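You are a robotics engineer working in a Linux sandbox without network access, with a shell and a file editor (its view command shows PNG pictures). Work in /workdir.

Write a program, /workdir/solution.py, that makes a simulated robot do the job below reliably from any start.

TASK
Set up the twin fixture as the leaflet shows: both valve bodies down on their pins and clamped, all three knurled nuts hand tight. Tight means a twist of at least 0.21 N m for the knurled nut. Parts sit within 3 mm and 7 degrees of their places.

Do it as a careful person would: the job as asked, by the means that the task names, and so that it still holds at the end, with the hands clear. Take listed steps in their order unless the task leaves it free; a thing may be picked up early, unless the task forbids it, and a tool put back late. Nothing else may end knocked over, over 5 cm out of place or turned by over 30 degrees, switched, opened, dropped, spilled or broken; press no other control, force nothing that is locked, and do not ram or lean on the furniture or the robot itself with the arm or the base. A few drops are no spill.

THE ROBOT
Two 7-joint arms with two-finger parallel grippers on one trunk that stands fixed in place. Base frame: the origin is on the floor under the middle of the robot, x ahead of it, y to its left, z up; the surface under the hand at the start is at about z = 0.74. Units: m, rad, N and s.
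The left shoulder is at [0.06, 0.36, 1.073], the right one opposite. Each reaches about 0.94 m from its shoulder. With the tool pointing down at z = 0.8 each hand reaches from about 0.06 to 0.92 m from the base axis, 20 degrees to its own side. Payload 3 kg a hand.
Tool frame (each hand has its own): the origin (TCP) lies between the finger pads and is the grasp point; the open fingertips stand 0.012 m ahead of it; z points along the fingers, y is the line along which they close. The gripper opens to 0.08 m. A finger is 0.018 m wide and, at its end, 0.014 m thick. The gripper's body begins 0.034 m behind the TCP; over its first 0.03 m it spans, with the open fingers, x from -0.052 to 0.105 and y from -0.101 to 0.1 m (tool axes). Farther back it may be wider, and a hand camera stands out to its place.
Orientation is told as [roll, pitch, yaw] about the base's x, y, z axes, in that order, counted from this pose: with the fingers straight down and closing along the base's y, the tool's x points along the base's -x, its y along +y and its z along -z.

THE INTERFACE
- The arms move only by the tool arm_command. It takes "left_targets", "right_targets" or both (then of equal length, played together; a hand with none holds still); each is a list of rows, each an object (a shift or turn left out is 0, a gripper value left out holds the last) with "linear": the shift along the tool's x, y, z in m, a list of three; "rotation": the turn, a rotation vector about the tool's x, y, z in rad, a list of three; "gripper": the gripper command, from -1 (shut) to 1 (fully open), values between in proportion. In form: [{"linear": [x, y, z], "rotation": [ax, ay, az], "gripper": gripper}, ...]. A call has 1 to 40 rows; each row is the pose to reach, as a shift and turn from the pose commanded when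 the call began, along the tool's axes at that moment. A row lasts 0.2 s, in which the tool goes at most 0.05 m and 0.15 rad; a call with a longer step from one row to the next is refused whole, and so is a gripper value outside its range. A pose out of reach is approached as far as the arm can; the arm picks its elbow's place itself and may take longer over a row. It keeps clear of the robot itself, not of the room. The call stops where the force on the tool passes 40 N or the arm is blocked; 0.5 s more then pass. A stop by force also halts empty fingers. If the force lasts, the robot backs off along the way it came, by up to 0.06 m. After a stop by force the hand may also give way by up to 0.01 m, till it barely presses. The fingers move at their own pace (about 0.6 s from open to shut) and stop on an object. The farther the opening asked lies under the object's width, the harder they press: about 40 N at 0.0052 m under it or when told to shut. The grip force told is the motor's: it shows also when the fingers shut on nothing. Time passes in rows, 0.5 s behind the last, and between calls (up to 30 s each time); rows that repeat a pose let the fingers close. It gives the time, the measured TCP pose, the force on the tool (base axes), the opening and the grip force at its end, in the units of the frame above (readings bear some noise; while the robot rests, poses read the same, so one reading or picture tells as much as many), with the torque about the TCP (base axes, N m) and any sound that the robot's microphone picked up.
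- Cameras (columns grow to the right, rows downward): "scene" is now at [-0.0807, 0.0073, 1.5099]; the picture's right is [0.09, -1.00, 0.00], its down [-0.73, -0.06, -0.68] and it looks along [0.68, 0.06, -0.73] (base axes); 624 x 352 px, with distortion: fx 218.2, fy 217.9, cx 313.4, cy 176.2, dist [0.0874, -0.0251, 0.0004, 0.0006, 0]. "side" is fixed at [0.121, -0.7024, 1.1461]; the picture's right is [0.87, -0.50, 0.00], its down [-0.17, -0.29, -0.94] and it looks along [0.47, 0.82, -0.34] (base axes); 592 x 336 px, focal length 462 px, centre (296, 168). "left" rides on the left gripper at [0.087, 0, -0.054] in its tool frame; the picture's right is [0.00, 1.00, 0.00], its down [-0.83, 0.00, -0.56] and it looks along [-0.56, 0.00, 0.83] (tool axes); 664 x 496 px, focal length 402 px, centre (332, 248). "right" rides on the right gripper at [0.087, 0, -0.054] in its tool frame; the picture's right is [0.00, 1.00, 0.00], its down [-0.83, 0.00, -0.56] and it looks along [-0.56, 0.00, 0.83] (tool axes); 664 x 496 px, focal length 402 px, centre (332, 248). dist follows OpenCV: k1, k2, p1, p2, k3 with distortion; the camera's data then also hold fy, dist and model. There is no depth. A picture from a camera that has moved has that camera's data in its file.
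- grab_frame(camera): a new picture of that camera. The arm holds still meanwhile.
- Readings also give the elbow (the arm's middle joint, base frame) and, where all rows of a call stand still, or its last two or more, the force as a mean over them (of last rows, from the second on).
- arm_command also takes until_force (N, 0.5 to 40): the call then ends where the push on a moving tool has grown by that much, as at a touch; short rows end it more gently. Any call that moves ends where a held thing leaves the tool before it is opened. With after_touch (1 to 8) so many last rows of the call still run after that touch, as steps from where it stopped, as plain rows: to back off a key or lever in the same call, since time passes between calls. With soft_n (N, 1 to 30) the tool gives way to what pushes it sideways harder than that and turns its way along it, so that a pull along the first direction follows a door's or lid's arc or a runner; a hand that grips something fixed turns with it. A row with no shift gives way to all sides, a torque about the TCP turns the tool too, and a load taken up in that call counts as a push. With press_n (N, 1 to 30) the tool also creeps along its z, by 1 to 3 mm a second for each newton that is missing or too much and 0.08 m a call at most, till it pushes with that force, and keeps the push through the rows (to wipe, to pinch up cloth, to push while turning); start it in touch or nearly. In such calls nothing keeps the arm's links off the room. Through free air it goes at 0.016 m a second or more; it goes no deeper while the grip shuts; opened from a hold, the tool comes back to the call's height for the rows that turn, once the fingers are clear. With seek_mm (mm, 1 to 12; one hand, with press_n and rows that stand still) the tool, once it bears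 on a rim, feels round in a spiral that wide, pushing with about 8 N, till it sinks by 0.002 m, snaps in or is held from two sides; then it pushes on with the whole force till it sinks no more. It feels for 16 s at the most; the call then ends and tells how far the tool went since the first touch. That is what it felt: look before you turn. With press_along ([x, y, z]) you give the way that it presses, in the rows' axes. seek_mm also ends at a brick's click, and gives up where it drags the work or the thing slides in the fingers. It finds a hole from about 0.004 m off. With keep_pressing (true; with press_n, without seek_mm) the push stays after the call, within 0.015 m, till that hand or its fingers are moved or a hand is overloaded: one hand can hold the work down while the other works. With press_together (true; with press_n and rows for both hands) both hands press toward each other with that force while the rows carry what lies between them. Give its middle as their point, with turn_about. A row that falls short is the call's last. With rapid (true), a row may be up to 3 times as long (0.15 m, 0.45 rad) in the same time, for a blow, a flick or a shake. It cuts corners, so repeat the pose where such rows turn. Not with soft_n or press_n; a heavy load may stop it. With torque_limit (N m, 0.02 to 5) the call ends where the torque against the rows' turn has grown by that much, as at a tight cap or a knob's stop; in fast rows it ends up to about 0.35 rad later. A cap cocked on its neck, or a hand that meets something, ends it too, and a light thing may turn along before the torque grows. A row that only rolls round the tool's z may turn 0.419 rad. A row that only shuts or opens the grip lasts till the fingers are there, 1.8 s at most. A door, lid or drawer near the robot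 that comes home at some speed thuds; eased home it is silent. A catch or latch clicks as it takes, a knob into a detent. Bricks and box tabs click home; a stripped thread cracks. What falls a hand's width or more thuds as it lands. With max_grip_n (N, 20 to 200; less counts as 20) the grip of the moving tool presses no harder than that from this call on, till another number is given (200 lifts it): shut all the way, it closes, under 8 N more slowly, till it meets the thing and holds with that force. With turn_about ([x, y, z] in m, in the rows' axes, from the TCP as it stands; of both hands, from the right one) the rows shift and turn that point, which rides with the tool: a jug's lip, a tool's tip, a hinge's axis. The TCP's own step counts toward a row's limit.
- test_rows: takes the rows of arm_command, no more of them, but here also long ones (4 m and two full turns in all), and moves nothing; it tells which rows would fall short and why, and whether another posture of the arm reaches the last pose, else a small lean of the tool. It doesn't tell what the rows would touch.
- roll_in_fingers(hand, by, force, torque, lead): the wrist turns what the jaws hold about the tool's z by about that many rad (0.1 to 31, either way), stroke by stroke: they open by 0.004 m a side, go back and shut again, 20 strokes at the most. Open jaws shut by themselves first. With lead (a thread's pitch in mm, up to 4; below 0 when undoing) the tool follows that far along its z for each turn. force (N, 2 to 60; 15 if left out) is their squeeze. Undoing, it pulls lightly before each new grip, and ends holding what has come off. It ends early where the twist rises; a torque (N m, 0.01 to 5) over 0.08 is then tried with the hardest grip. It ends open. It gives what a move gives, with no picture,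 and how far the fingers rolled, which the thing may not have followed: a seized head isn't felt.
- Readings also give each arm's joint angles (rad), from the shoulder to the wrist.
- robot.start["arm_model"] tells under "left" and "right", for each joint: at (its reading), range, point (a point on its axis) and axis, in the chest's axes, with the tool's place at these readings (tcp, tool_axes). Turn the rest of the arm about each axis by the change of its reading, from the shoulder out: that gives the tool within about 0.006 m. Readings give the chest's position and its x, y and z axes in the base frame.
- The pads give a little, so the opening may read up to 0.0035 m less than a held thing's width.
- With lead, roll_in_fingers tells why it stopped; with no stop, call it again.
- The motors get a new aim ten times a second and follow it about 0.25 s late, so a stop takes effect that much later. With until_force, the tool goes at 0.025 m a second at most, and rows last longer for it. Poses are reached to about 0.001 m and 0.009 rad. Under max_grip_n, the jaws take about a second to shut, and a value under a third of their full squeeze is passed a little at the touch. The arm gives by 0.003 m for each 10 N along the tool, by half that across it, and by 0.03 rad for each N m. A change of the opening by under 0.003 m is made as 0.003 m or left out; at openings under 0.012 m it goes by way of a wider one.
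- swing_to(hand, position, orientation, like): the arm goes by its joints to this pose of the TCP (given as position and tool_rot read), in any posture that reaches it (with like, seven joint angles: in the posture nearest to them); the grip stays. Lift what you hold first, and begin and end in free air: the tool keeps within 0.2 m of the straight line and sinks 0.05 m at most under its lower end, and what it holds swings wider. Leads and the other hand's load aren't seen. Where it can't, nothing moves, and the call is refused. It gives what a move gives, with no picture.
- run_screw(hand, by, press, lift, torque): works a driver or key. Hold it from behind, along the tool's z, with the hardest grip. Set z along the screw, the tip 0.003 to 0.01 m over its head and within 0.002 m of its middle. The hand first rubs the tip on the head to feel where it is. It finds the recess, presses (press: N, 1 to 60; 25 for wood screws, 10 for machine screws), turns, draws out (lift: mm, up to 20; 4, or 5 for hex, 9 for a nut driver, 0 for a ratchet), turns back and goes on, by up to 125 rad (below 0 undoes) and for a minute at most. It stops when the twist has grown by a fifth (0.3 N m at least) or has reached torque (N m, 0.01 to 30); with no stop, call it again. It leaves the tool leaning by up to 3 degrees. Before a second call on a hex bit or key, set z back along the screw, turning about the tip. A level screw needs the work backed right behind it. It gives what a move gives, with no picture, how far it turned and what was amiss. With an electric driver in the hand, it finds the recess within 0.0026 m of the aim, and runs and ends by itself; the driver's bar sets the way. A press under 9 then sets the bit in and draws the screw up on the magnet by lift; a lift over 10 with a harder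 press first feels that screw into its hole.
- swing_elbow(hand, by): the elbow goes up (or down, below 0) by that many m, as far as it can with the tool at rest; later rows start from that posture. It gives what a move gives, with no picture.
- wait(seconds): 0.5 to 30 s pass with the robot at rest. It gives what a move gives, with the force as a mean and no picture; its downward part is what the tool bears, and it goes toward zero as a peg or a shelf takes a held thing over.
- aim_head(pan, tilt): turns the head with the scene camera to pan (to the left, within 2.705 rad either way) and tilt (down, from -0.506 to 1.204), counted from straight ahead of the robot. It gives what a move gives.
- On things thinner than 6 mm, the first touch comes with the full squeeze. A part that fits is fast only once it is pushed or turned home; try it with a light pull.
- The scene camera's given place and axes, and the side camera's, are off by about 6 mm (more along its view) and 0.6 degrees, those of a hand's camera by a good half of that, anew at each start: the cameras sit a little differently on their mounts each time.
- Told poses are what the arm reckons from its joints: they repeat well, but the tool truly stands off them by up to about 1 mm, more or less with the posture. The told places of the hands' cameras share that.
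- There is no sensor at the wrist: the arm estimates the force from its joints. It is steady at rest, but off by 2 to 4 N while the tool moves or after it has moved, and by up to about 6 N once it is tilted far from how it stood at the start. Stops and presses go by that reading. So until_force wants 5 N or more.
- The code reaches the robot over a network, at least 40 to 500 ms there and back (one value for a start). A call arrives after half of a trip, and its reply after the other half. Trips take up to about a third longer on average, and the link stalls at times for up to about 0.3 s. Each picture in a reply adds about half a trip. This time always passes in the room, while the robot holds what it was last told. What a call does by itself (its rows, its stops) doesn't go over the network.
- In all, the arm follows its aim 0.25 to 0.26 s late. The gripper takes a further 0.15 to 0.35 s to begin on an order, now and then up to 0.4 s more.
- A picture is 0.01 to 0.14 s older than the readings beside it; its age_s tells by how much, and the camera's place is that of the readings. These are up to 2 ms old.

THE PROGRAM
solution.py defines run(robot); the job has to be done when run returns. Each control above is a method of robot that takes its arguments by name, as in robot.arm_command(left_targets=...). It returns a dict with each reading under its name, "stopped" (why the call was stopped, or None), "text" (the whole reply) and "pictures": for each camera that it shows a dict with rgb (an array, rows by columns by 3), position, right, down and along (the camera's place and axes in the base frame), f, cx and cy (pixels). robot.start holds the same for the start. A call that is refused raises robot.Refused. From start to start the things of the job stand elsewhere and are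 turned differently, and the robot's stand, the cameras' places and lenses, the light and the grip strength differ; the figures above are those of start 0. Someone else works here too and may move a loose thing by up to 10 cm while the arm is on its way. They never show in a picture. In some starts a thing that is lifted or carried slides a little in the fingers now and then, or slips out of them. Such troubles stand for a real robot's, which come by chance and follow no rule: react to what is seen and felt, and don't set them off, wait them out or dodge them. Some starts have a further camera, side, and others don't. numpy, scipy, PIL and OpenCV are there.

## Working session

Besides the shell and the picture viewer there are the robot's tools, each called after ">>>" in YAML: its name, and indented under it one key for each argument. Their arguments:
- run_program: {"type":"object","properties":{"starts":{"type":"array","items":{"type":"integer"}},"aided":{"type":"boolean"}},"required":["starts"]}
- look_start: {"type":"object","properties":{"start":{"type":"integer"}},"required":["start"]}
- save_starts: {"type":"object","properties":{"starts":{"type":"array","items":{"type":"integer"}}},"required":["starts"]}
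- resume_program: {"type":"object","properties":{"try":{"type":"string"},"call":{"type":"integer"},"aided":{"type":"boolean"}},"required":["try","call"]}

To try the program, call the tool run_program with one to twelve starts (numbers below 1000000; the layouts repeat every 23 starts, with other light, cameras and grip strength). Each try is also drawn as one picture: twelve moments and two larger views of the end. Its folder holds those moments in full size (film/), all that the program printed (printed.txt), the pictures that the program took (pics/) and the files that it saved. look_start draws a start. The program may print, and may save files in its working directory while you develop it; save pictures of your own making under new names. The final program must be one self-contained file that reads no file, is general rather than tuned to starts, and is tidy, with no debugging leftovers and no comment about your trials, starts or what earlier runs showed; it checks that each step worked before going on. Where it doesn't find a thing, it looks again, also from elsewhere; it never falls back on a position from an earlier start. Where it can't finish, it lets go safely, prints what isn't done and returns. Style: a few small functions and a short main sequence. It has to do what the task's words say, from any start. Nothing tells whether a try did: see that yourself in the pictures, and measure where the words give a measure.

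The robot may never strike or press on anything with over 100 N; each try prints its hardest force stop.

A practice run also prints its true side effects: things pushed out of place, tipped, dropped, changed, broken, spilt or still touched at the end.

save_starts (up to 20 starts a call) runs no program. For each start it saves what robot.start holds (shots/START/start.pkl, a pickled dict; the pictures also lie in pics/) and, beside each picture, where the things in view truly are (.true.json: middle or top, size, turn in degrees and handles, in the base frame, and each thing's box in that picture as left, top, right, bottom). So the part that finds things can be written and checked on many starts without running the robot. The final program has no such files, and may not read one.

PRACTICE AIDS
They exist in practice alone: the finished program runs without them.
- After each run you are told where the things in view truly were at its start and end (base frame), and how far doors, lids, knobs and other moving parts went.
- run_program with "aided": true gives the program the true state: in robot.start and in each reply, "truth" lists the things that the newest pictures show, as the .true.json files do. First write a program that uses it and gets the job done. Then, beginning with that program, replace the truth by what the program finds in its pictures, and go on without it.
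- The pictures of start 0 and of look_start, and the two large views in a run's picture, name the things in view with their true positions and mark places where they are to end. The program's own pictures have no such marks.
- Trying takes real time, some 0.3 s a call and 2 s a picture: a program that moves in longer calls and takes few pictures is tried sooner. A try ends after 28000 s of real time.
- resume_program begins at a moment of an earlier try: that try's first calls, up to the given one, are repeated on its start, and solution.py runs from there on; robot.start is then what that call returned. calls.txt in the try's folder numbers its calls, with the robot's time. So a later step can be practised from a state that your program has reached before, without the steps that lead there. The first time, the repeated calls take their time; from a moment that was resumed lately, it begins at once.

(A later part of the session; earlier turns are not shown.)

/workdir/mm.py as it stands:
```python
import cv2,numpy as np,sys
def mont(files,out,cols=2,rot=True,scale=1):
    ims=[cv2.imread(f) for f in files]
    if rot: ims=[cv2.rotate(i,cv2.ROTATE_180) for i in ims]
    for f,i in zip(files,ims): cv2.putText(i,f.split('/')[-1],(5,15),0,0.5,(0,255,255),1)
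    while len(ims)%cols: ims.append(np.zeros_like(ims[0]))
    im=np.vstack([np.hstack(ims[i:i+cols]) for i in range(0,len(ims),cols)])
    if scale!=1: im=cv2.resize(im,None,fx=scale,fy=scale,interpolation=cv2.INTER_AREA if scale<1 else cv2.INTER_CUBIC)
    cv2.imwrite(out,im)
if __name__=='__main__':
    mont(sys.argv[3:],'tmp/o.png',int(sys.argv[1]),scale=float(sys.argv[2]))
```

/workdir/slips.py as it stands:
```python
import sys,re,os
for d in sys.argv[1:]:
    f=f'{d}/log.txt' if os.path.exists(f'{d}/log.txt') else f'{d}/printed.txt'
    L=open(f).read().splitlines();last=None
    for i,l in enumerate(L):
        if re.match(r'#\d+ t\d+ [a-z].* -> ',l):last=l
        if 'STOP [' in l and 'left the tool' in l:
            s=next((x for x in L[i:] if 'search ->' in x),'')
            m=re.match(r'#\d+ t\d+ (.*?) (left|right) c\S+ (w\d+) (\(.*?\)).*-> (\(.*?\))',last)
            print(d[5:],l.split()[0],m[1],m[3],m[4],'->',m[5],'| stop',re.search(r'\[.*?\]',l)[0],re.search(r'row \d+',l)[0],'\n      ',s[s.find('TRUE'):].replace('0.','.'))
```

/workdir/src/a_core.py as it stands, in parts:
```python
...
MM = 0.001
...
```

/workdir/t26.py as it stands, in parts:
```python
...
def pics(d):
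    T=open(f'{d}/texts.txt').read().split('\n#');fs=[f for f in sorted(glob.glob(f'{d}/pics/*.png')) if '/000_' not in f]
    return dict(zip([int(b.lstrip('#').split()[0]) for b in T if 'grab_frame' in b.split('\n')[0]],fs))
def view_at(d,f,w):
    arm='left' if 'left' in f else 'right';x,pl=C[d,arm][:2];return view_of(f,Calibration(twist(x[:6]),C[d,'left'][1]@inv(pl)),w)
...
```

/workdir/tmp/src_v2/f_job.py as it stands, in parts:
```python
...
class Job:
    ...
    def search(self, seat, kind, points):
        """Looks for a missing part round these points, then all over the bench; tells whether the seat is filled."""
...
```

```bash
cd /workdir && cat src/e_plan.py src/f_job.py
```

```text
# ---------------------------------------------------------------- planning

JAW = np.array([[-10.2, -34], [10.2, -34], [10.2, 13.2], [-10.2, 13.2]], np.float32)      # mm, with a margin
EASY = 4                    # the cost of a move that needs no second thought
PLAY = 12 * MM              # how much wider than a part the fingers open round it


@dataclass(eq=False)
class Move:
    """A part's way from one place to another in one grip."""
    cost: float
    hand: Hand
    part: Part
    goal: Part
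    held: np.ndarray        # the part's pose in the tool's frame
    width: float
    take: np.ndarray        # the tool's poses at both ends
    give: np.ndarray


@cache
def holds(kind):
    """The ways to hold a part: the tool's poses on it, the widths between the pads, and costs."""
    found = []
    for (rank, (axis, width, x, z, depth)), turned, pitch in product(enumerate(kind.grips), spins(2 if kind.symmetry else 1), range(-180, 180, 5)):
        tool = shift(x * MM, 0, z * MM) @ axis @ turned @ turn(y=np.radians(pitch)) @ DOWN @ shift(z=-depth * MM)
        solids = [apply(inv(tool), solid) for solid in kind.solids]
        wider = [hull(solid[:, ::2]) for solid in solids if abs(solid[:, 1]).max() > (width / 2 + 0.3) * MM]
        if np.vstack(solids)[:, 2].min() > -30 * MM and not any(cv2.intersectConvexConvex(w / MM, JAW)[0] for w in wider):
            found.append((tool, width * MM, 0.4 * rank))
    return [np.array(column) for column in zip(*found)]


@cache
def variants(kind, fineness=24):
    """The turns that leave a part as it is."""
    turns = spins(kind.symmetry or fineness)
    return np.vstack([turns, turns @ about(kind.middle, turn(y=np.pi))]) if kind.reversible else turns


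def crowding(hand, poses, widths, maps):
    """How near the hand comes to other things at these grips; infinite where it meets them."""
    openings = np.minimum(widths + PLAY, OPEN)
    (fingers, rest), (roomy, _) = (hand.room(poses, openings, heights, maps) for heights in (maps.tight, maps.roomy))
    cost = 3 * np.exp(-rest.clip(0) / (8 * MM)) + np.exp(-fingers.clip(0) / MM) + 0.7 * (roomy < 0)
    return np.where((fingers > 0.4 * MM) & (rest > 2 * MM), cost, np.inf)


def grips(hand, part, maps):
    """For each way to hold a part where it is, the best pose of the tool and its cost."""
    tools, widths, costs = holds(part.kind)
    poses = part.pose @ variants(part.kind) @ tools[:, None]
    cost = hand.strain(poses) + costs[:, None]
    able = np.isfinite(cost)
    cost[able] += crowding(hand, poses[able], widths[able.nonzero()[0]], maps)
    best = np.arange(len(tools)), cost.argmin(1)
    return poses[best], cost[best]


def stopovers(bench, maps, part, seat):
    """Free spots on the bench and on the fixture's rim where a part can be set down on its way."""
    def free(points, margin):
        level = (abs(maps.tight - points[0, 2]) < 2 * MM) & bench.area
        return points[cv2.distanceTransform(level.astype(np.uint8), cv2.DIST_L2, 3)[cells(points)] * CELL > margin]

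    size = norm(part.kind.points[:, :2], axis=1).max()
    spots = free(apply(bench.fixture, lattice(range(-200, 121, 40), range(-480, 481, 40), [-20])), size + 35 * MM)
    spots = spots[np.argsort(norm(spots - seat.middle, axis=1) + 0.5 * norm(spots - part.middle, axis=1))][:32:2]
    rim = np.vstack([lattice((-44, 44), (-120, -50, 50, 120), [0]), lattice((-20, 20), (-150, 150), [0])])
    return [*spots, *free(apply(bench.fixture, rim), min(size, 10 * MM))]


def link(hands, start, goal, options, level):
    """The best move between two places; level asks for a grip along the part's axis."""
    tools, widths, _ = holds(start.kind)
    moves = []
    for hand in hands:
        (takes, first), (gives, second) = options(hand, start), options(hand, goal)
        cost = np.where(level & (tools[:, 2, 2] > -0.999), np.inf, first + second)
        best = cost.argmin()
        moves.append(Move(cost[best], hand, start, goal, inv(tools[best]), widths[best], takes[best], gives[best]))
    return min(moves, key=lambda move: move.cost)


def plan(bench, hands, part, seat, detour):
    """The best move of a part to its seat or, as a detour, to a stopover that turns it upright or brings it within reach."""
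    kind, maps = part.kind, bench.heights(without=part)
    options = cache(lambda hand, place: grips(hand, place, maps))
    if not detour:
        return link(hands, part, seat, options, kind is NUT)

    def by_way_of(stop):
        move = link(hands, part, stop, options, False)
        move.cost += np.inf if gaps(stop.pose, kind.cloud, maps.roomy) < -MM else 50 * (stop.middle[2] - bench.z)
        choice = sum(np.isfinite(options(hand, stop)[1]).mean() for hand in hands)
        move.cost += 1 + min(link(hands, stop, seat, options, kind is NUT).cost, 100 - 50 * choice + 50 * stop.distance(seat))
        return move

    spots = stopovers(bench, maps, part, seat)
    for rest in sorted((SAME, *kind.tumbles), key=lambda rest: -round(rest[2, 2])):
        turns = spins(1 if kind.symmetry == 0 and abs(rest[2, 2]) > 0.9 else 8)
        move = min((by_way_of(Part(kind, resting(kind, spin @ rest, spot))) for spot in spots for spin in turns), key=lambda move: move.cost)
        if np.isfinite(move.cost):
            break
    return move


def next_move(bench, hands, parts, seat):
    """The first easy move among these parts, else the best one, else one that clears a neighbour away."""
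    moves = []
    for detour, part in product((False, True), parts):
        moves.append(plan(bench, hands, part, seat, detour))
        if moves[-1].cost < EASY + 3 * detour:
            break
    neighbours = [(other.distance(part), other) for part, other in product(parts, bench.loose) if other is not part]
    for distance, other in sorted(neighbours, key=lambda entry: entry[0]):
        if distance < 0.1 and not any(np.isfinite(move.cost) for move in moves):
            moves.append(plan(bench, hands, other, other, True))
    return min((move for move in moves if np.isfinite(move.cost)), key=lambda move: move.cost, default=None)


# ---------------------------------------------------------------- handling a part

HOVER = 60 * MM
PITCH = 1.25                                # mm, of the studs' thread
SNUG, TIGHT, AMPLE = 0.22, 0.25, 0.34       # N m: to run a nut down to, to accept with a margin, to stop at
PECKS = [SAME] * 2 + [shift(radius * MM * np.sin(angle), radius * MM * np.cos(angle)) @ turn(z=0.017 * np.sin(2 * angle))
                      for radius, angle in product((0.8, 1.7), np.radians((180, 0, 120, 300, 240, 60)))]


def locate(bench, hand, part):
    """Looks at a part from close by and gives it as it truly lies."""
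    view = hand.look()
    seeds = [Part(part.kind, shift(*offset) @ part.pose) for offset in lattice(range(-6, 7, 3), range(-6, 7, 3), [0])]
    for found in vote([view], [bench.sightings(view, seeds)]):
        if found.matches(part, 12 * MM):
            bench.forget(part)
            bench.loose.append(found)
            return found
    raise Failed('it is not where it was seen')


def in_hand(view, kind, held):
    """Where a part sits in the fingers, in which it may have slid."""
    axes, expected = turn(z=yaw_of(view.tool)), Part(kind, view.tool @ held)
    part = Part(kind, *fit([view], kind, expected.pose, (MM, 0.4 * MM, 0.3 * MM, 0.01, 0.02, 0.01), axes))
    if part.score < 0.55 or not part.matches(expected, 1.2 * MM, 0.04):
        slides = [shift(z=-down * MM) @ view.tool @ twist([ahead * MM, 0, 0, 0, tilt, 0]) @ held
                  for ahead, down, tilt in product((-3, 0, 3), (0, 3, 6), (-0.2, 0, 0.2))]
        fits = [Part(kind, *fit([view], kind, pose, (MM, 0.4 * MM, 3 * MM, 0.01, 0.1, 0.01), axes)) for pose in slides]
        part = max([part] + fits, key=lambda other: other.score - 10 * other.distance(expected))
    return inv(view.tool) @ part.pose if part.score > 0.4 else held


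def seated(view, seat):
    part = Part(seat.kind, *fit([view], seat.kind, seat.pose, (2 * MM, 2 * MM, 0.4 * MM, 0.01, 0.01, 0.03), reaches=(6, 3, 2)))
    return view.sees(seat.middle) and part.score > 0.45 and part.matches(seat, 2.5 * MM, 0.1)


def pick(bench, move):
    """Takes a part; gives the tool's pose where it did."""
    hand = move.hand
    hand.travel(raised(move.take, HOVER), bench.heights(), opening=move.width + 30 * MM)
    part = locate(bench, hand, move.part)
    take = min(part.pose @ variants(part.kind, 180) @ inv(move.held), key=lambda pose: apart(pose, move.take))
    if np.isinf(crowding(hand, raised(take, 0.4 * MM), move.width, bench.heights(without=part))):
        raise Failed('something is in the way')
    hand.move(raised(take, 40 * MM), opening=move.width + PLAY)
    if hand.feel(take, step=5 * MM):
        raise Failed('the fingers met something')
    hand.grip(0)
    if not hand.holds(move.width):
        raise Failed('the grip missed')
    bench.forget(part)
    return take


def put(bench, move, give, entry):
    """Brings the held part down where the tool's pose says, feeling round for its seat if need be."""
    hand, kind, held, goal = move.hand, move.part.kind, move.held, give @ move.held
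    hand.travel(raised(give, entry + 12 * MM), bench.heights(), apply(held, kind.cloud))
    for peck in PECKS if entry else PECKS[:1]:
        held = in_hand(hand.look(), kind, held)
        give = about(goal[:3, 3], peck) @ goal @ inv(held)
        hand.feel(raised(give, hand.pose[2, 3] - give[2, 3]), raised(give, -3 * MM))
        if not hand.holds(move.width):
            raise Failed('it slipped out of the fingers')
        if hand.reading[2, 3] < give[2, 3] + 2.5 * MM:
            return
        hand.move(raised(hand.pose, 5 * MM))
    raise Failed('it would not go down')


def let_go(hand):
    hand.grip(hand.width + PLAY)
    hand.move(raised(hand.pose, HOVER), step=20 * MM)


def run_down(hand):
    """Spins the nut between the fingers till it bears."""
    for _ in range(4):
        if hand.note(hand.robot.roll_in_fingers(hand=hand.name, by=31, torque=SNUG, lead=PITCH)):
            return


def nip_up(hand, width):
    """Turns the nut between the fingers in small steps; gives the most twist that it bore over six of them."""
    start, most = hand.pose, 0.0
    for _ in range(3):
        hand.grip(0)
        twists = [0.0] * 5
        while most < AMPLE and len(twists) < 33 and hand.holds(width) and not hand.play([hand.pose @ turn(z=0.022)]):
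            twists.append(hand.torque[2])
            most = max(most, np.mean(twists[-6:]))
        hand.grip(width + PLAY)
        if most >= AMPLE:
            break
        hand.move(start)
    return most


def carry(bench, move, final):
    """Takes a part to its goal; if that fails it is laid back where it was."""
    hand, kind = move.hand, move.part.kind
    take = pick(bench, move)
    try:
        put(bench, move, move.give, final * kind.entry * MM)
    except Failed:
        if hand.holds(move.width):
            put(bench, move, take, 0)
        raise
    if not final:
        bench.loose.append(move.goal)
    elif kind is NUT:
        run_down(hand)
    let_go(hand)


# ---------------------------------------------------------------- the job

TOUR = ((0.47, 0.5, 0.3), (0.7, 0.48, 0.2), (0.7, 0.17, 0.2), (0.47, 0.15, 0.3))     # x, y to the arm's side, pitch
CLOSE_UPS = ((-0.35, 0), (0.05, 0.8), (0.3, -0.3), (0.05, -1.5))                      # pitch, yaw
PLATE_TOP = 0.76


class Job:
    def __init__(self, robot):
        self.hands, self.errors = [Hand(robot, 'left'), Hand(robot, 'right')], (Failed, robot.Refused)
        self.hand, self.bench, self.placed, self.mishaps, self.asides = self.hands[0], None, [], [], cycle((0, 0.03, 0.06))

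    def persist(self, tries, step, *arguments):
        """Repeats a step till it tells that it worked."""
        for _ in range(tries):
            try:
                if step(*arguments):
                    return True
            except self.errors as why:
                print(f'{step.__name__}: {why}')
        return False

    def go(self, hand, pose):
        """Takes an empty hand to a pose, or as far above it as clears the bench."""
        if self.bench is None:
            hand.move(pose, opening=OPEN)
        else:
            maps = self.bench.heights()
            hand.travel(raised(pose, max(20 * MM - min(hand.room(pose, OPEN, maps.roomy, maps)), 0)), maps, opening=OPEN)

    def park(self, hand):
        if apart(hand.pose, hand.home) > 0.01:
            self.go(hand, hand.home)
        return True

    def use(self, hand):
        """Gets the other arm out of this one's way."""
        self.hand = hand
        self.park(self.hands[hand is self.hands[0]])

    def visit(self, hand, poses):
        """Takes a picture from each pose."""
        self.use(hand)
        views = []
        for pose in poses:
            self.go(hand, pose)
            views.append(hand.look())
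        return views

    def tour(self, aside):
        """Each hand's pictures of its half of the bench."""
        return {hand: self.visit(hand, [tool_pose((x - aside, (y - aside) * hand.side, 1.1), 0, pitch) for x, y, pitch in TOUR])
                for hand in self.hands}

    def survey(self):
        """Finds the fixture, calibrates both cameras on it and maps the bench."""
        aside = next(self.asides)
        views = self.tour(aside)
        plate, holes = max((find_plate(view, PLATE_TOP) for view in sum(views.values(), [])), key=lambda entry: entry[1])
        if holes < 6:
            raise Failed('the fixture is not in sight')
        found = {}
        for hand in reversed(self.hands):
            point = plate[:3, 3] + [0, 0.03 * hand.side, 0]
            views[hand] += self.visit(hand, [hand.lookout(point, 0.265 + aside, *angles) for angles in CLOSE_UPS])
            found[hand] = solve_mount(views[hand], plate)
        fixture = found[self.hands[0]][1]
        for hand, (mount, plate) in found.items():
            hand.calibrate(mount, fixture @ inv(plate), views[hand], fixture)
        self.bench = Bench(fixture, sum(views.values(), []), self.placed)
        return True

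    def search(self, seat, kind, points):
        """Looks for a missing part round these points, then all over the bench; tells whether the seat is filled."""
        for point in points:
            if self.bench.lacks(kind):
                hand = min(self.hands, key=lambda hand: norm(point - hand.shoulder) - 0.15 * (hand is self.hand))
                views = self.visit(hand, [hand.lookout(np.r_[point[:2], PLATE_TOP], 0.26, 0.35, yaw) for yaw in (0.5, -0.5, -1.5)])
                if sum(seated(view, seat) for view in views) > 1:
                    return True
                self.bench.notice(views)
        if self.bench.lacks(kind):
            self.bench = Bench(self.bench.fixture, sum(self.tour(next(self.asides)).values(), []), self.placed)
        return False

    def choose(self, goal):
        """The next move toward a seat that the arm is known to be able to make, if there is one."""
        def rank(part):
            return part.middle[1] + (part.score < 0.25) + 2 * sum(part.matches(other, 15 * MM) for other in self.mishaps)

        while move := next_move(self.bench, self.hands, sorted(self.bench.of(goal.kind), key=rank), goal):
            self.use(move.hand)
            way = [raised(move.take, HOVER), move.take, raised(move.take, HOVER), raised(move.give, HOVER), move.give]
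            if move.hand.reaches(*way):
                break
            move.hand.shunned.append(move.give if move.hand.reaches(*way[:2]) else move.take)
        return move

    def recover(self, move, seat):
        """Sets down what the hand still holds and finds out where the part is."""
        hand = move.hand
        self.mishaps.append(move.part)
        hand.shunned += [move.take, move.give]
        self.bench.forget(move.part)
        if hand.holds(move.width):
            hand.feel(raised(hand.pose, -0.2), step=5 * MM)
        let_go(hand)
        return self.search(seat, move.part.kind, [hand.pose[:3, 3], seat.middle])

    def install(self, seat):
        """Makes one move toward a seat; tells whether the seat is filled."""
        goal, parts = Part(seat.kind, raised(seat.pose, LET_GO.get(seat.kind, 0))), self.bench.of(seat.kind)
        move = self.choose(goal)
        if move is None:
            for hand in self.hands:
                hand.shunned.clear()
            self.bench.forget(*parts)
            return self.search(seat, seat.kind, [part.middle for part in parts + [seat]])
        try:
            carry(self.bench, move, move.goal is goal)
        except self.errors as why:
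            print(f'{move.part.kind.name}: {why}')
            return self.recover(move, seat)
        if move.goal is not goal:
            return False
        return seated(move.hand.look(), seat) or self.search(seat, seat.kind, [seat.middle]) or self.bench.lacks(seat.kind)

    def tighten(self, seat):
        """Tightens a nut that has been run down; tells whether it is tight."""
        maps = self.bench.heights(without=seat)
        move = link(self.hands, seat, seat, lambda hand, place: grips(hand, place, maps), True)
        if np.isinf(move.cost):
            raise Failed('the nut is out of reach')
        hand = move.hand
        self.use(hand)
        hand.travel(raised(move.take, 30 * MM), self.bench.heights(), opening=move.width + PLAY)
        hand.feel(move.take, step=5 * MM)
        tight = nip_up(hand, move.width) >= TIGHT
        if not tight:
            run_down(hand)
        let_go(hand)
        return tight and seated(hand.look(), seat)

    def set_up(self):
        """Does the leaflet's steps in their order; tells how that went."""
        if not self.persist(3, self.survey):
            return 'Not done: the fixture and the leaflet were not found.'
        seats = [Part(kind, self.bench.fixture @ shift(0, y * MM, z * MM) @ turn(z=yaw)) for kind, y, z, yaw in STEPS]
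        for seat in seats:
            if not self.persist(12, self.install, seat):
                return 'Not done, still to be seated: ' + ', '.join(left.kind.name for left in seats[len(self.placed):])
            self.placed.append(seat)
        for hand in self.hands:
            hand.shunned.clear()
        loose = sum(not self.persist(3, self.tighten, seat) for seat in seats if seat.kind is NUT)
        return f'Not done: {loose} of the nuts did not come tight.' if loose else 'Done: all parts are seated and the nuts are tight.'


def run(robot):
    job = Job(robot)
    print(job.set_up())
    for hand in job.hands:
        job.persist(2, job.park, hand)
```

```bash
cd /workdir && cat off.py t26.py && ls runs | tail -30 && python3 slips.py runs/014_* | cut -c1-420
```

```text
import pickle,glob,time,json,sys,os
for f in sorted(glob.glob('/workdir/src/[a-e]_*.py')): exec(compile(open(f).read(),f,'exec'))
np.set_printoptions(suppress=True,linewidth=170,precision=2)
def truth(s):
    T={}
    for c in ('scene','left','right','side'):
        for t in json.load(open(f'/workdir/shots/{s%23}/pics/000_{c}.true.json'))['things']:T[tuple(t['centre'])]=t
    return list(T.values())
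def load(s):
    cache=f'/workdir/tmp/cal2_{s}.pkl'
    L=pickle.load(open(sorted(glob.glob(f'/workdir/runs/*_start{s}/log.pkl'))[0],'rb'))
    V=[View(p,0.08,Calibration(SAME,SAME)) for n,t,o,p in L]
    for v,(n,t,o,p) in zip(V,L):v.arm=n;v.tag=t;v.raw=p['rgb']
    if not os.path.exists(cache):
        plate=max((find_plate(v,0.76) for v in V[:8]),key=lambda e:e[1])[0]
        pickle.dump({n:solve_mount([v for v in V if v.arm==n],plate) for n in('left','right')},open(cache,'wb'))
    cal=pickle.load(open(cache,'rb'))
    for n in('left','right'):
        c=Calibration(cal[n][0],cal['left'][1]@inv(cal[n][1]));W=[v for v in V if v.arm==n]
        for v in W:v.correct(c)
        c.bench_colour=bench_colour(W,cal['left'][1])
        for v in W:v.correct(c)
    return V,cal
def tile(view,kind,pose,size=220,raw=None,text=''):
    pts,_=outline(view,kind,pose);u=view.project(pts);a=view.project(apply(pose,kind.points));c=(a.max(0)+a.min(0))/2;h=np.ptp(a,axis=0).max()/2+10;k=size/(2*h)
    M=np.array([[-k,0,size/2+k*c[0]],[0,-k,size/2+k*c[1]]]);im=cv2.warpAffine(np.ascontiguousarray(view.raw if raw is None else raw),M,(size,size),flags=cv2.INTER_CUBIC)
    hid=hidden(view,pts,pad_boxes(view.width))
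    for q,h in zip(u@M[:,:2].T+M[:,2],hid):cv2.circle(im,tuple(q.round().astype(int)),1,(255,255,0) if h else (255,0,255),-1)
    cv2.putText(im,text,(3,14),0,0.45,(255,255,0),1)
    return im
def sheet(T,cols,out='/workdir/tmp/o.png'):
    T=list(T)
    while len(T)%cols:T.append(T[0]*0)
    cv2.imwrite(out,np.vstack([np.hstack(T[i:i+cols]) for i in range(0,len(T),cols)])[...,::-1])

def pic(path):
    d=json.load(open(path[:-4]+'.json'));d['rgb']=cv2.imread(path)[...,::-1].copy();return d
def view_of(path,cal=Calibration(SAME,SAME),width=0.08):
    p=pic(path);v=View(p,width,cal);v.raw=p['rgb'];return v
from off import *
import re
C=pickle.load(open('tmp/cal3.pkl','rb'))
def pics(d):
    T=open(f'{d}/texts.txt').read().split('\n#');fs=[f for f in sorted(glob.glob(f'{d}/pics/*.png')) if '/000_' not in f]
    return dict(zip([int(b.lstrip('#').split()[0]) for b in T if 'grab_frame' in b.split('\n')[0]],fs))
def view_at(d,f,w):
    arm='left' if 'left' in f else 'right';x,pl=C[d,arm][:2];return view_of(f,Calibration(twist(x[:6]),C[d,'left'][1]@inv(pl)),w)
if __name__=='__main__':
  for d in ['runs/014_start'+s for s in sys.argv[1:]]:
    P=pics(d);L=open(d+'/printed.txt').read().splitlines();fx=C[d,'left'][1];print(d);first=False
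    for i,l in enumerate(L):
        if re.match(r'#\d+ t\d+ [a-z].* -> ',l):name=l.split(' c')[0][:40]+(' c'+l.split(' c')[1][:12] if 'clamp' in l else '');first='STOPOVER' not in l
        if 'in hand' in l and first:
            first=False;v=view_at(d,P[int(l.split()[0][1:])],float(re.search(r' w ([\d.]+)',l)[1])*MM)
            p,s=fit([v],PLATE,fx,(1.5*MM,1.5*MM,0,0,0,0));e=edges(v,PLATE,p,2)
            n=0
            while i+2*n<len(L) and 'in hand' in L[i+2*n]:n+=1
            print(f'  {name:42s}',((p-fx)[:2,3]*1e3).round(1),f'sc {s:.2f} n {len(e[3])} pecks {n}')
007_start12
007_start14
007_start16
007_start17
007_start2
007_start3
007_start4
007_start6
008_start0
009_start0
010_start0
010_start2
011_start0
012_start0
012_start16
012_start2
012_start6
013_start0
014_start1
014_start10
014_start11
014_start14
014_start17
014_start2
014_start21
014_start3
014_start4
014_start5
014_start7
014_start9
014_start1 #56 locating pin w8 (0.650,0.310,0.038) -> (0.691,-0.029,0.046) | stop [632.4 220.2 842.2] row 6 
       TRUE [([.69, -.072, .765], 0), ([.601, .236, .749], 90), ([.829, .36, .757], 0), ([.716, .467, .757], 0)]
014_start1 #71 locating pin w8 (0.830,0.358,0.038) -> (0.691,-0.029,0.046) | stop [795.4 266.  813.2] row 7 
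       TRUE [([.69, -.072, .765], 0), ([.601, .236, .749], 90), ([.794, .283, .749], 90), ([.716, .467, .757], 0)]
014_start10 #201 washer w23 (0.626,-0.288,0.031) -> (0.539,0.000,0.077) | stop [ 450.2 -193.   786. ] row 13 
       TRUE [([.647, -.232, .763], 0), ([.454, -.241, .742], 0), ([.54, -.104, .804], 0)]
014_start17 #158 heel post w16 (0.591,0.075,0.040) -> (0.739,0.084,0.048) | stop [701.4  81.2 813.8] row 7 
       TRUE [([.653, .064, .748], 90), ([.74, -.184, .772], 0)]
014_start2 #43 locating pin w8 (0.496,0.005,0.037) -> (0.589,-0.123,0.045) | stop [ 523.2 -123.8  809.8] row 9 
       TRUE [([.491, -.102, .757], 0), ([.772, .211, .757], 0), ([.748, .284, .757], 0), ([.504, .077, .749], 90)]
014_start2 #95 locating pin STOPOVER w18 (0.496,0.076,0.016) -> (0.540,-0.106,0.044) | stop [505.9  40.  795.5] row 9 
       TRUE [([.59, -.122, .765], 0), ([.59, -.078, .765], 0), ([.59, -.022, .765], 0), ([.499, .048, .749], 90)]
014_start2 #145 valve body w50 (0.435,0.143,0.018) -> (0.589,-0.000,0.048) | stop [472.6  44.4 787.2] row 7 
       TRUE [([.446, .11, .75], 0), ([.59, -.101, .78], 0)]
014_start2 #202 bridge clamp w26 (0.486,-0.274,0.018) -> (0.589,-0.051,0.063) | stop [ 486.  -184.2  795.8] row 7 
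       TRUE [([.485, -.252, .748], 0)]
014_start2 #279 washer w23 (0.650,-0.297,0.031) -> (0.589,0.053,0.077) | stop [485.4 -92.7 778. ] row 19 
       TRUE [([.485, -.151, .742], 0), ([.589, -.05, .804], 0), ([.59, -.154, .804], 0)]
014_start2 #306 knurled nut w30 (0.513,-0.433,0.018) -> (0.589,-0.155,0.093) | stop [ 501.7 -303.3  773.9] row 8 
       TRUE [([.424, -.117, .749], 0), ([.509, -.371, .749], 0)]
014_start2 #321 knurled nut w30 (0.508,-0.371,0.018) -> (0.589,-0.155,0.093) | stop [ 522.5 -332.5  772.6] row 5 
       TRUE [([.424, -.117, .749], 0), ([.508, -.37, .749], 0)]
014_start2 #379 knurled nut w30 (0.469,-0.251,0.018) -> (0.589,0.053,0.093) | stop [ 478.1 -102.6  804.4] row 9 
       TRUE [([.59, -.154, .816], 0), ([.59, -.05, .816], 0)]
014_start4 #172 valve body w50 (0.464,0.417,0.019) -> (0.640,0.101,0.049) | stop [490.4 307.7 774. ] row 7 
       TRUE [([.474, .38, .75], 0), ([.64, -.001, .78], 0)]
014_start4 #343 knurled nut w30 (0.457,-0.069,0.019) -> (0.640,0.154,0.093) | stop [525.8 114.8 788.2] row 11 
       TRUE [([.64, .05, .816], 0), ([.64, -.054, .816], 0)]
014_start7 #42 locating pin w8 (0.771,0.303,0.037) -> (0.641,0.078,0.045) | stop [640.7  78.3 810. ] row 14 
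       TRUE [([.562, .437, .757], 0), ([.516, .505, .757], 0), ([.751, -1.069, .009], 90), ([.543, .158, .749], 90)]
014_start9 #54 locating pin w8 (0.818,0.301,0.037) -> (0.691,0.023,0.045) | stop [627.3 198.1 812.7] row 13 
       TRUE [([.614, .229, .749], 90), ([.69, -.022, .765], 0), ([.769, .485, .757], 0), ([.852, .381, .757], 0)]
014_start9 #142 valve body w50 (0.537,0.458,0.018) -> (0.691,0.101,0.048) | stop [545.1 406.1 773.8] row 5 
       TRUE [([.69, -.001, .78], 0), ([.536, .455, .75], 0)]
```

```bash
cd /workdir && sed -n 1,60p runs/014_start1/printed.txt | cut -c1-330; ls runs/014_start1/pics | head -80 | tr '\n' ' '
```

```text
#35 t63 survey [690.5  -1.  760.7   0.    0.   -0. ] [array([ 3.5, -0.6,  0.8, -0.1, -0.2, -0.2]), array([-2.6, -3.6, -2.9,  0.3,  0.2,  0.4])] [ 1.3  1.6 -0.2  0.   0.  -0.1] leaflet 20 [('loca', 4), ('valv', 2), ('heel', 2), ('brid', 1), ('stra', 2), ('wash', 3), ('knur', 3)]
#37 t88 locating pin right c0.5 w8 (0.499,0.022,0.038) y90 p-0 st0.503 w0.1 -> (0.690,-0.073,0.046) y75 p-0 st0.610 w0.1
#39 t96    located [0.1 0.6 0. ] 0.0deg sc 0.94 loose 17  true [(array([-0.5,  0.9, -0.7]), -21.0, 0)]
#44 t106    in hand [0.7 0.9 0.1] [-0.   0.2 -0. ] sc 0.67 w 6.7  true [(array([-0.7,  0.7,  0.3]), -35.0, 0)]
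#45 t110    feel False [1.4 1.5 0.2] F [0.8, -0.2, 5.6]
#48 t114    seated True [ 0.8 -0.1 -0. ] 0.67  true [(array([-0.5,  1. , -0.7]), -31.0, 0)]
#50 t121 locating pin left c0.5 w8 (0.650,0.310,0.038) y-45 p-0 st0.512 w0.1 -> (0.691,-0.029,0.046) y-75 p-0 st0.658 w0.0
#52 t127    located [-1.1  0.7  0. ] 0.0deg sc 0.87 loose 16  true [(array([-0.8,  1.7, -0.7]), 35.0, 0)]
#56 t136    STOP [632.4 220.2 842.2] 0.0 stopped in row 6 (left hand): the held thing left the tool; the commanded pose is now the measured one
locating pin: stopped in row 6 (left hand): the held thing left the tool; the commanded pose is now the measured one
#64 t151    seated False [0. 0. 0.] 0.0 
#64 t151    seated False [0. 0. 0.] 0.0 
#64 t151    seated False [0. 0. 0.] 0.0 
#64 t151    search -> False [(array([829.8, 358.3, 757.7]), 0.98, 1), (array([718.8, 465.9, 757.7]), 0.69, 1), (array([601.5, 234.7, 749.6]), 0.73, 0)] TRUE [([0.69, -0.072, 0.765], 0), ([0.601, 0.236, 0.749], 90), ([0.829, 0.36, 0.757], 0), ([0.716, 0.467, 0.757], 0)]
#65 t151 locating pin left c0.7 w8 (0.830,0.358,0.038) y-45 p-0 st0.688 w0.0 -> (0.691,-0.029,0.046) y-105 p-0 st0.658 w-0.5
#67 t157    located [-0.7  0.3  0. ] 0.0deg sc 0.86 loose 16  true [(array([-0.2,  1.4, -0.7]), 142.0, 0)]
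#71 t166    STOP [795.4 266.  813.2] 0.0 stopped in row 7 (left hand): the held thing left the tool; the commanded pose is now the measured one
locating pin: stopped in row 7 (left hand): the held thing left the tool; the commanded pose is now the measured one
#79 t181    seated False [0. 0. 0.] 0.0 
#79 t181    seated False [0. 0. 0.] 0.0 
#79 t181    seated False [0. 0. 0.] 0.0 
#79 t181    search -> False [(array([718.8, 465.9, 757.7]), 0.69, 1), (array([601.5, 234.7, 749.6]), 0.73, 0), (array([794.4, 281.2, 749.6]), 0.7, 0)] TRUE [([0.69, -0.072, 0.765], 0), ([0.601, 0.236, 0.749], 90), ([0.794, 0.283, 0.749], 90), ([0.716, 0.467, 0.757], 0)]
#80 t181 locating pin left c1.0 w8 (0.719,0.465,0.038) y-60 p5 st0.592 w-0.4 -> (0.691,-0.030,0.046) y-90 p5 st0.667 w-0.2
#82 t187    located [-1.6 -0.1  0. ] 0.0deg sc 0.91 loose 16  true [(array([-1.2,  1.2, -0.7]), -138.0, 0)]
#87 t200    in hand [-0.3 -6.7 -7.4] [-0.  -9.3  0. ] sc 0.44 w 6.9  true [(array([-0.4,  7.5,  7. ]), -168.0, 1)]
#88 t204    feel True [-0.2  0.4  3.5] F [-0.8, 0.2, -0.9]
#90 t205    in hand [-0.2 -0.1 -1.3] [ 0.   0.3 -0. ] sc 0.56 w 6.9  true [(array([0.4, 7. , 9.1]), -168.0, 10)]
#91 t208    feel True [-0.   0.4  2.2] F [-0.5, -2.1, 0.4]
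#94 t211    seated False [0. 0. 0.] 0.0  true [(array([  2.5, -14. ,   3.3]), -179.0, 90)]
#100 t225    seated False [-1.6 -0.4 -0. ] 0.15  true [(array([  2.5, -14. ,   3.3]), -179.0, 90)]
#100 t225    seated False [0. 0. 0.] 0.0  true [(array([  2.5, -14. ,   3.3]), -179.0, 90)]
#100 t225    seated False [-1.1  0.7 -0. ] 0.11  true [(array([  2.5, -14. ,   3.3]), -179.0, 90)]
#100 t225    search -> False [(array([601.5, 234.7, 749.6]), 0.73, 0), (array([794.4, 281.2, 749.6]), 0.7, 0), (array([693.6, -43.5, 770.1]), 0.59, 0)] TRUE [([0.69, -0.072, 0.765], 0), ([0.601, 0.236, 0.749], 90), ([0.794, 0.283, 0.749], 90), ([0.693, -0.043, 0.769], 90)]
#101 t225 locating pin STOPOVER left c66.0 w18 (0.693,-0.040,0.039) y-89 p-0 st0.667 w-0.2 -> (0.643,0.049,0.038) y0 p-0 st0.579 w1.3
#103 t258    located [-0.3  0.1  0. ] 0.9deg sc 0.52 loose 16  true [(array([ -3.3, -28.6,  -5.1]), -31.0, 0), (array([-0.3,  0.4, -1.1]), -179.0, 90)]
#108 t270    in hand [-0.3 -0.3 -0.1] [-0. -0.  0.] sc 0.63 w 16.6  true [(array([-0.5,  0.3, -0.9]), -91.0, 90)]
#109 t273    feel False [ 0.2 -0.3  0.2] F [-1.1, 1.5, 4.7]
#113 t313 locating pin STOPOVER right c15.2 w18 (0.638,0.049,0.037) y0 p-30 st0.565 w-1.4 -> (0.641,0.054,0.046) y135 p60 st0.642 w1.0
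#115 t321    located [-0.1 -6.   0. ] 0.3deg sc 0.54 loose 16  true [(array([ 0.6,  1. , -0.6]), -91.0, 90)]
#120 t336    in hand [ 0.6  0.  -0.1] [-0.  -0.  -0.1] sc 0.97 w 16.6  true [(array([-0.5, -0.3, -1. ]), 12.0, 180)]
#121 t339    feel True [ 0.8  1.9 -0.3] F [-0.7, 1.1, 2.8]
#124 t341 locating pin right c0.7 w8 (0.647,0.049,0.058) y90 p-0 st0.631 w0.2 -> (0.691,-0.029,0.046) y75 p-0 st0.629 w0.0
#126 t347    located [ 0.3 -0.   0. ] 0.0deg sc 0.80 loose 16  true [(array([-0.8,  1. , -0.7]), 12.0, 180)]
#131 t357    in hand [ 0.  -0.3 -0.1] [-0.1 -0.1 -0. ] sc 0.76 w 6.9  true [(array([-0.7,  1.1, -1. ]), -3.0, 179)]
#132 t362    feel True [ 0.7  1.1 -0.2] F [0.4, -0.4, 2.2]
#135 t364    seated True [ 0.5  0.3 -0.1] 0.83  true [(array([-0.5,  1. , -0.7]), -3.0, 180)]
#137 t402 locating pin STOPOVER left c66.8 w34 (0.602,0.234,0.019) y-19 p-10 st0.452 w0.7 -> (0.647,0.046,0.038) y-90 p5 st0.592 w-0.3
locating pin: it is not where it was seen
#147 t423    seated False [0. 0. 0.] 0.0 
#147 t423    seated False [0. 0. 0.] 0.0 
#147 t423    seated False [0. 0. 0.] 0.0 
#147 t423    search -> False [(array([794.4, 281.2, 749.6]), 0.7, 0), (array([601.3, 234.2, 749.6]), 0.66, 0)] TRUE [([0.69, -0.072, 0.765], 0), ([0.601, 0.236, 0.749], 90), ([0.794, 0.283, 0.749], 90), ([0.69, -0.028, 0.765], 180)]
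#148 t423 locating pin STOPOVER left c73.0 w34 (0.604,0.233,0.018) y160 p-0 st0.483 w-2.5 -> (0.532,-0.119,0.018) y-135 p-0 st0.594 w-0.8
#150 t460    located [0.2 1.1 0. ] 0.5deg sc 0.63 loose 15  true [(array([-0.4,  0.7, -0.6]), -20.0, 90)]
locating pin: something is in the way
#158 t481    seated False [0. 0. 0.] 0.0 
#158 t481    seated False [0. 0. 0.] 0.0 
#158 t481    seated False [0. 0. 0.] 0.0 
#158 t481    search -> False [(array([794.4, 281.2, 749.6]), 0.7, 0), (array([601.1, 233.9, 749.6]), 0.67, 0)] TRUE [([0.69, -0.072, 0.765], 0), ([0.601, 0.236, 0.749], 90), ([0.794, 0.283, 0.749], 90), ([0.69, -0.028, 0.765], 180)]
#160 t516 locating pin STOPOVER right c73.7 w34 (0.601,0.234,0.019) y161 p15 st0.707 w1.2 -> (0.529,-0.122,0.019) y45 p-0 st0.451 w-0.5
000_left.json 000_left.png 000_right.json 000_right.png 000_scene.json 000_scene.png 000_side.json 000_side.png 004_left.json 004_left.png 006_left.json 006_left.png 009_left.json 009_left.png 011_left.json 011_left.png 015_right.json 015_right.png 018_right.json 018_right.png 020_right.json 020_right.png 023_right.json 023_right.png 025_right.json 025_right.png 028_right.json 028_right.png 030_right.json 030_right.png 033_right.json 033_right.png 037_left.json 037_left.png 039_left.json 039_left.png 042_left.json 042_left.png 044_left.json 044_left.png 050_right.json 050_right.png 056_right.json 056_right.png 061_right.json 061_right.png 066_left.json 066_left.png 077_left.json 077_left.png 079_left.json 079_left.png 082_left.json 082_left.png 085_left.json 085_left.png 095_left.json 095_left.png 097_left.json 097_left.png 100_left.json 100_left.png 104_left.json 104_left.png 110_left.json 110_left.png 113_left.json 113_left.png 118_left.json 118_left.png 120_left.json 120_left.png 122_left.json 122_left.png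 125_left.json 125_left.png 129_left.json 129_left.png 135_left.json 135_left.png 
```

```bash
cd /workdir && cat > t27.py <<'EOF'
from t26 import *
exec(open('src/f_job.py').read())
d='runs/014_start1';P=pics(d)
T=[]
for n,w in((87,6.9),(90,6.9)):
    v=view_at(d,P[n],w*MM);print(P[n],v.tool[:3,3])
    cv2.imwrite(f'tmp/a{n}.png',v.raw[...,::-1])
EOF
python3 t27.py && python3 mm.py 2 1 tmp/a87.png tmp/a90.png
```

```text
runs/014_start1/pics/110_left.png [ 0.69 -0.03  0.81]
runs/014_start1/pics/113_left.png [ 0.69 -0.03  0.8 ]
```

View /workdir/tmp/o.png

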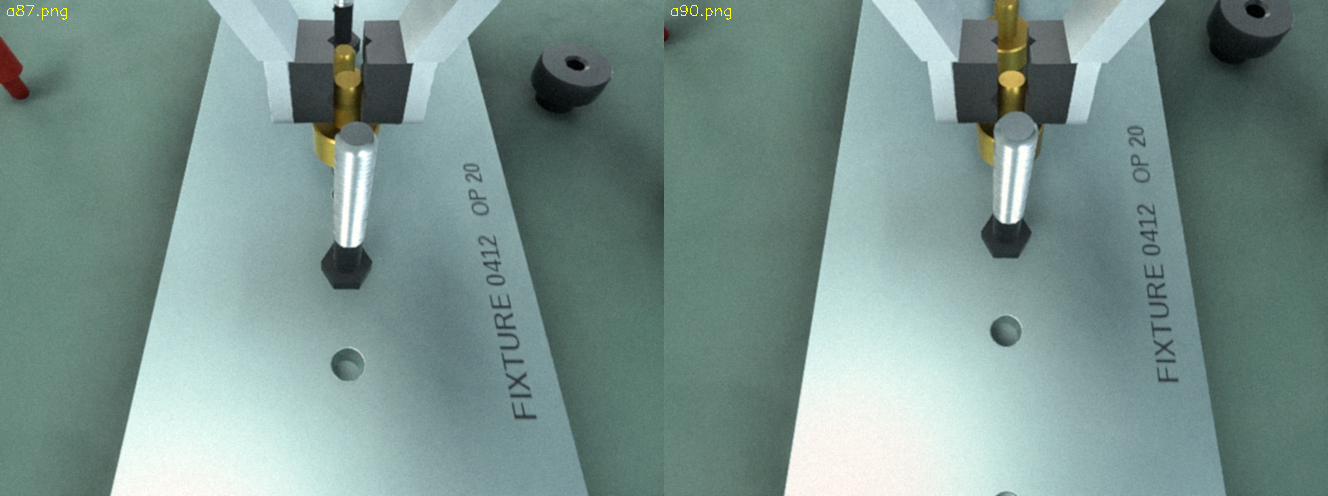

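```bash
cd /workdir && cat > t28.py <<'EOF'
import re,glob
import numpy as np
for d in sorted(glob.glob('runs/01[24]_*')):
    last=''
    for l in open(d+'/printed.txt'):
        if re.match(r'#\d+ t\d+ [a-z].* -> ',l):last=l.split(' c')[0][:40]+' '+re.search(r' w\d+ ',l)[0]+re.findall(r'p-?\d+',l)[0]
        if 'in hand' in l:
            v=[float(x) for x in re.findall(r'-?\d+\.\d*',l.split('in hand')[1])]
            tr=v[8:11] if len(v)>10 else [0,0,0]
            if max(map(abs,v[:3]))>2.2 or max(map(abs,v[3:6]))>2 or v[6]<0.5 or max(map(abs,tr))>2.5: print(d[5:],last,'|',l.split()[0],v[:3],v[3:6],'sc',v[6],'w',v[7],'err',tr)
EOF
python3 t28.py | cut -c1-200
```

```text
012_start16 #62 t128 locating pin left  w8 p-0 | #69 [-0.1, 0.1, -0.0] [0.1, -0.0, -0.0] sc 0.79 w 6.8 err [1.1, 2.6, 0.7]
012_start2 #37 t86 locating pin right  w8 p-0 | #44 [0.8, 2.4, -1.8] [0.2, 1.7, -0.0] sc 0.58 w 7.0 err [-0.1, -1.9, 2.4]
012_start2 #37 t86 locating pin right  w8 p-0 | #47 [-0.5, -0.7, 0.1] [-0.0, 5.4, 0.0] sc 0.68 w 7.0 err [0.4, -2.2, 1.9]
012_start2 #77 t175 locating pin STOPOVER left  w18 p-25 | #84 [1.4, 1.5, -2.3] [-0.0, 8.7, -0.0] sc 0.97 w 16.6 err [0.1, -0.0, 1.5]
012_start2 #184 t419 strap  w26 p5 | #191 [-0.1, 0.9, -3.5] [0.0, -6.3, -0.1] sc 0.86 w 26.0 err [0.8, 0.2, 0.0]
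012_start6 #112 t256 valve body right  w50 p-0 | #119 [0.4, 1.3, -2.7] [-0.2, -0.1, -0.0] sc 0.91 w 49.9 err [0.5, 0.4, -0.5]
012_start6 #179 t426 heel post right  w16 p-0 | #186 [0.1, 2.7, -2.6] [-0.7, 2.1, 0.0] sc 0.73 w 14.9 err [0.1, -2.0, 1.1]
012_start6 #203 t476 strap  w26 p-0 | #210 [0.4, 0.8, -3.2] [0.0, -1.7, -0.2] sc 0.79 w 25.7 err [0.2, 1.1, 0.3]
014_start1 #80 t181 locating pin left  w8 p5 | #87 [-0.3, -6.7, -7.4] [-0.0, -9.3, 0.0] sc 0.44 w 6.9 err [-0.4, 7.5, 7.0]
014_start1 #80 t181 locating pin left  w8 p5 | #90 [-0.2, -0.1, -1.3] [0.0, 0.3, -0.0] sc 0.56 w 6.9 err [0.4, 7.0, 9.1]
014_start11 #60 t117 locating pin left  w8 p-0 | #85 [-0.3, 0.9, 0.5] [0.1, 10.8, 0.0] sc 0.8 w 7.1 err [-0.6, 1.8, 0.4]
014_start11 #234 t440 washer right  w23 p-20 | #241 [0.9, 0.9, 1.4] [-0.0, 10.2, 0.0] sc 0.63 w 22.1 err [-1.7, -0.7, -1.6]
014_start11 #234 t440 washer right  w23 p-20 | #244 [-1.3, -1.0, -1.5] [-0.1, -13.0, 0.0] sc 0.67 w 21.8 err [0.3, 1.1, -0.6]
014_start2 #52 t125 locating pin right  w8 p-0 | #59 [-0.2, -0.1, -0.1] [-0.0, 2.2, 0.0] sc 0.43 w 6.9 err [-0.0, -0.4, 0.1]
014_start2 #225 t542 strap  w26 p-0 | #232 [-0.2, 0.4, -4.1] [0.0, -2.0, 0.1] sc 0.81 w 25.6 err [1.0, 0.6, 0.7]
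014_start21 #39 t83 locating pin right  w8 p10 | #46 [0.1, 2.7, -2.9] [0.0, 1.4, 0.0] sc 0.74 w 6.4 err [-0.3, -1.5, 0.9]
014_start21 #199 t403 strap  w26 p-0 | #206 [0.1, 0.1, -2.8] [-0.0, -1.6, 0.1] sc 0.79 w 25.6 err [0.1, -0.2, -0.7]
014_start3 #98 t167 locating pin left  w8 p-0 | #111 [-0.0, -0.1, -0.3] [0.1, 2.6, 0.0] sc 0.61 w 7.0 err [0.5, 3.5, 1.0]
014_start3 #98 t167 locating pin left  w8 p-0 | #114 [-0.1, 0.0, 0.0] [0.1, -0.2, -0.0] sc 0.52 w 7.0 err [1.2, 2.7, 1.0]
014_start3 #98 t167 locating pin left  w8 p-0 | #120 [0.0, -0.2, -0.0] [0.0, -0.0, 0.0] sc 0.77 w 7.0 err [1.2, 3.0, 1.4]
014_start3 #98 t167 locating pin left  w8 p-0 | #123 [0.0, 0.0, -0.0] [-0.0, 0.1, 0.0] sc 0.58 w 7.0 err [0.5, 3.4, 1.6]
014_start3 #98 t167 locating pin left  w8 p-0 | #126 [-0.0, -0.1, -0.0] [0.1, -0.1, 0.0] sc 0.64 w 7.0 err [0.4, 3.0, 1.1]
014_start3 #98 t167 locating pin left  w8 p-0 | #129 [-0.0, 0.4, 0.2] [0.1, -0.0, -0.0] sc 0.58 w 7.0 err [0.5, 3.3, 1.2]
014_start3 #151 t269 locating pin left  w8 p-0 | #176 [-0.0, 0.0, 0.0] [0.1, 0.1, 0.0] sc 0.73 w 7.0 err [-0.2, 2.8, 0.7]
014_start3 #212 t386 locating pin left  w8 p-0 | #219 [0.7, -0.3, 1.0] [-0.1, 0.5, 0.0] sc 0.48 w 7.0 err [0.1, 1.5, 2.1]
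014_start3 #212 t386 locating pin left  w8 p-0 | #222 [0.1, 0.2, -0.2] [0.0, 2.9, -0.0] sc 0.68 w 7.0 err [0.4, 1.9, 1.9]
014_start3 #228 t414 valve body right  w50 p-0 | #235 [1.1, 0.1, -0.3] [-0.1, -0.1, -0.2] sc 0.95 w 49.9 err [-0.1, 0.3, 2.8]
014_start3 #296 t548 strap  w26 p-0 | #303 [0.9, -0.3, -0.3] [-0.2, -0.4, 0.2] sc 0.78 w 25.9 err [-0.4, -0.5, 2.8]
014_start3 #322 t610 strap  w26 p-5 | #329 [0.3, -2.8, 0.6] [0.1, -1.3, 0.1] sc 0.68 w 25.9 err [-0.1, 4.6, 2.1]
014_start3 #322 t610 strap  w26 p-5 | #332 [0.0, 0.1, 0.1] [0.0, -0.1, -0.1] sc 0.72 w 25.9 err [1.0, 3.8, 1.3]
014_start3 #322 t610 strap  w26 p-5 | #335 [-0.0, 0.4, 0.1] [0.0, -0.0, 0.0] sc 0.62 w 25.9 err [0.7, 4.1, 2.0]
014_start3 #322 t610 strap  w26 p-5 | #338 [0.1, 0.2, 1.0] [0.0, -1.8, 0.1] sc 0.72 w 25.9 err [0.0, 3.6, 1.5]
014_start3 #322 t610 strap  w26 p-5 | #341 [0.0, -0.4, 3.7] [0.1, -9.5, -0.1] sc 0.67 w 25.9 err [0.8, 3.5, 2.4]
014_start3 #322 t610 strap  w26 p-5 | #344 [0.1, 0.3, 0.1] [0.1, 0.3, -0.0] sc 0.69 w 25.9 err [0.2, 3.3, 3.2]
014_start3 #322 t610 strap  w26 p-5 | #347 [0.0, 0.1, 0.1] [0.0, 0.2, -0.0] sc 0.7 w 25.9 err [0.6, 2.8, 3.0]
014_start3 #322 t610 strap  w26 p-5 | #350 [0.0, 0.1, 0.0] [0.0, 0.1, -0.0] sc 0.74 w 25.9 err [0.2, 3.4, 3.0]
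014_start3 #322 t610 strap  w26 p-5 | #353 [-0.0, 0.1, 0.0] [-0.0, -0.0, 0.0] sc 0.7 w 25.9 err [0.4, 2.6, 2.7]
014_start3 #359 t664 washer right  w23 p-0 | #366 [0.8, 0.4, 0.1] [0.0, -0.6, 0.0] sc 0.66 w 21.4 err [-0.3, -0.4, 2.7]
014_start3 #405 t748 washer STOPOVER right  w23 p-0 | #412 [0.5, 0.5, 0.5] [0.1, -0.2, 0.0] sc 0.43 w 21.8 err [0.1, -1.3, 1.7]
014_start3 #461 t1179 knurled nut left  w30 p-0 | #468 [-0.2, 1.2, 2.0] [-0.0, 2.4, -0.1] sc 0.62 w 29.4 err [0, 0, 0]
014_start4 #282 t610 washer right  w23 p-0 | #289 [-0.4, 1.4, -2.1] [-0.0, -2.6, 0.0] sc 0.85 w 21.5 err [0.8, -1.2, 0.8]
014_start5 #50 t120 locating pin left  w8 p-0 | #57 [0.9, -2.6, -2.3] [0.0, 1.7, 0.0] sc 0.58 w 6.9 err [-0.2, 2.8, 0.7]
014_start5 #139 t316 bridge  w48 p-0 | #146 [2.7, 0.3, -1.8] [-0.0, -0.6, 0.1] sc 0.78 w 47.7 err [-1.6, 0.7, 1.2]
```

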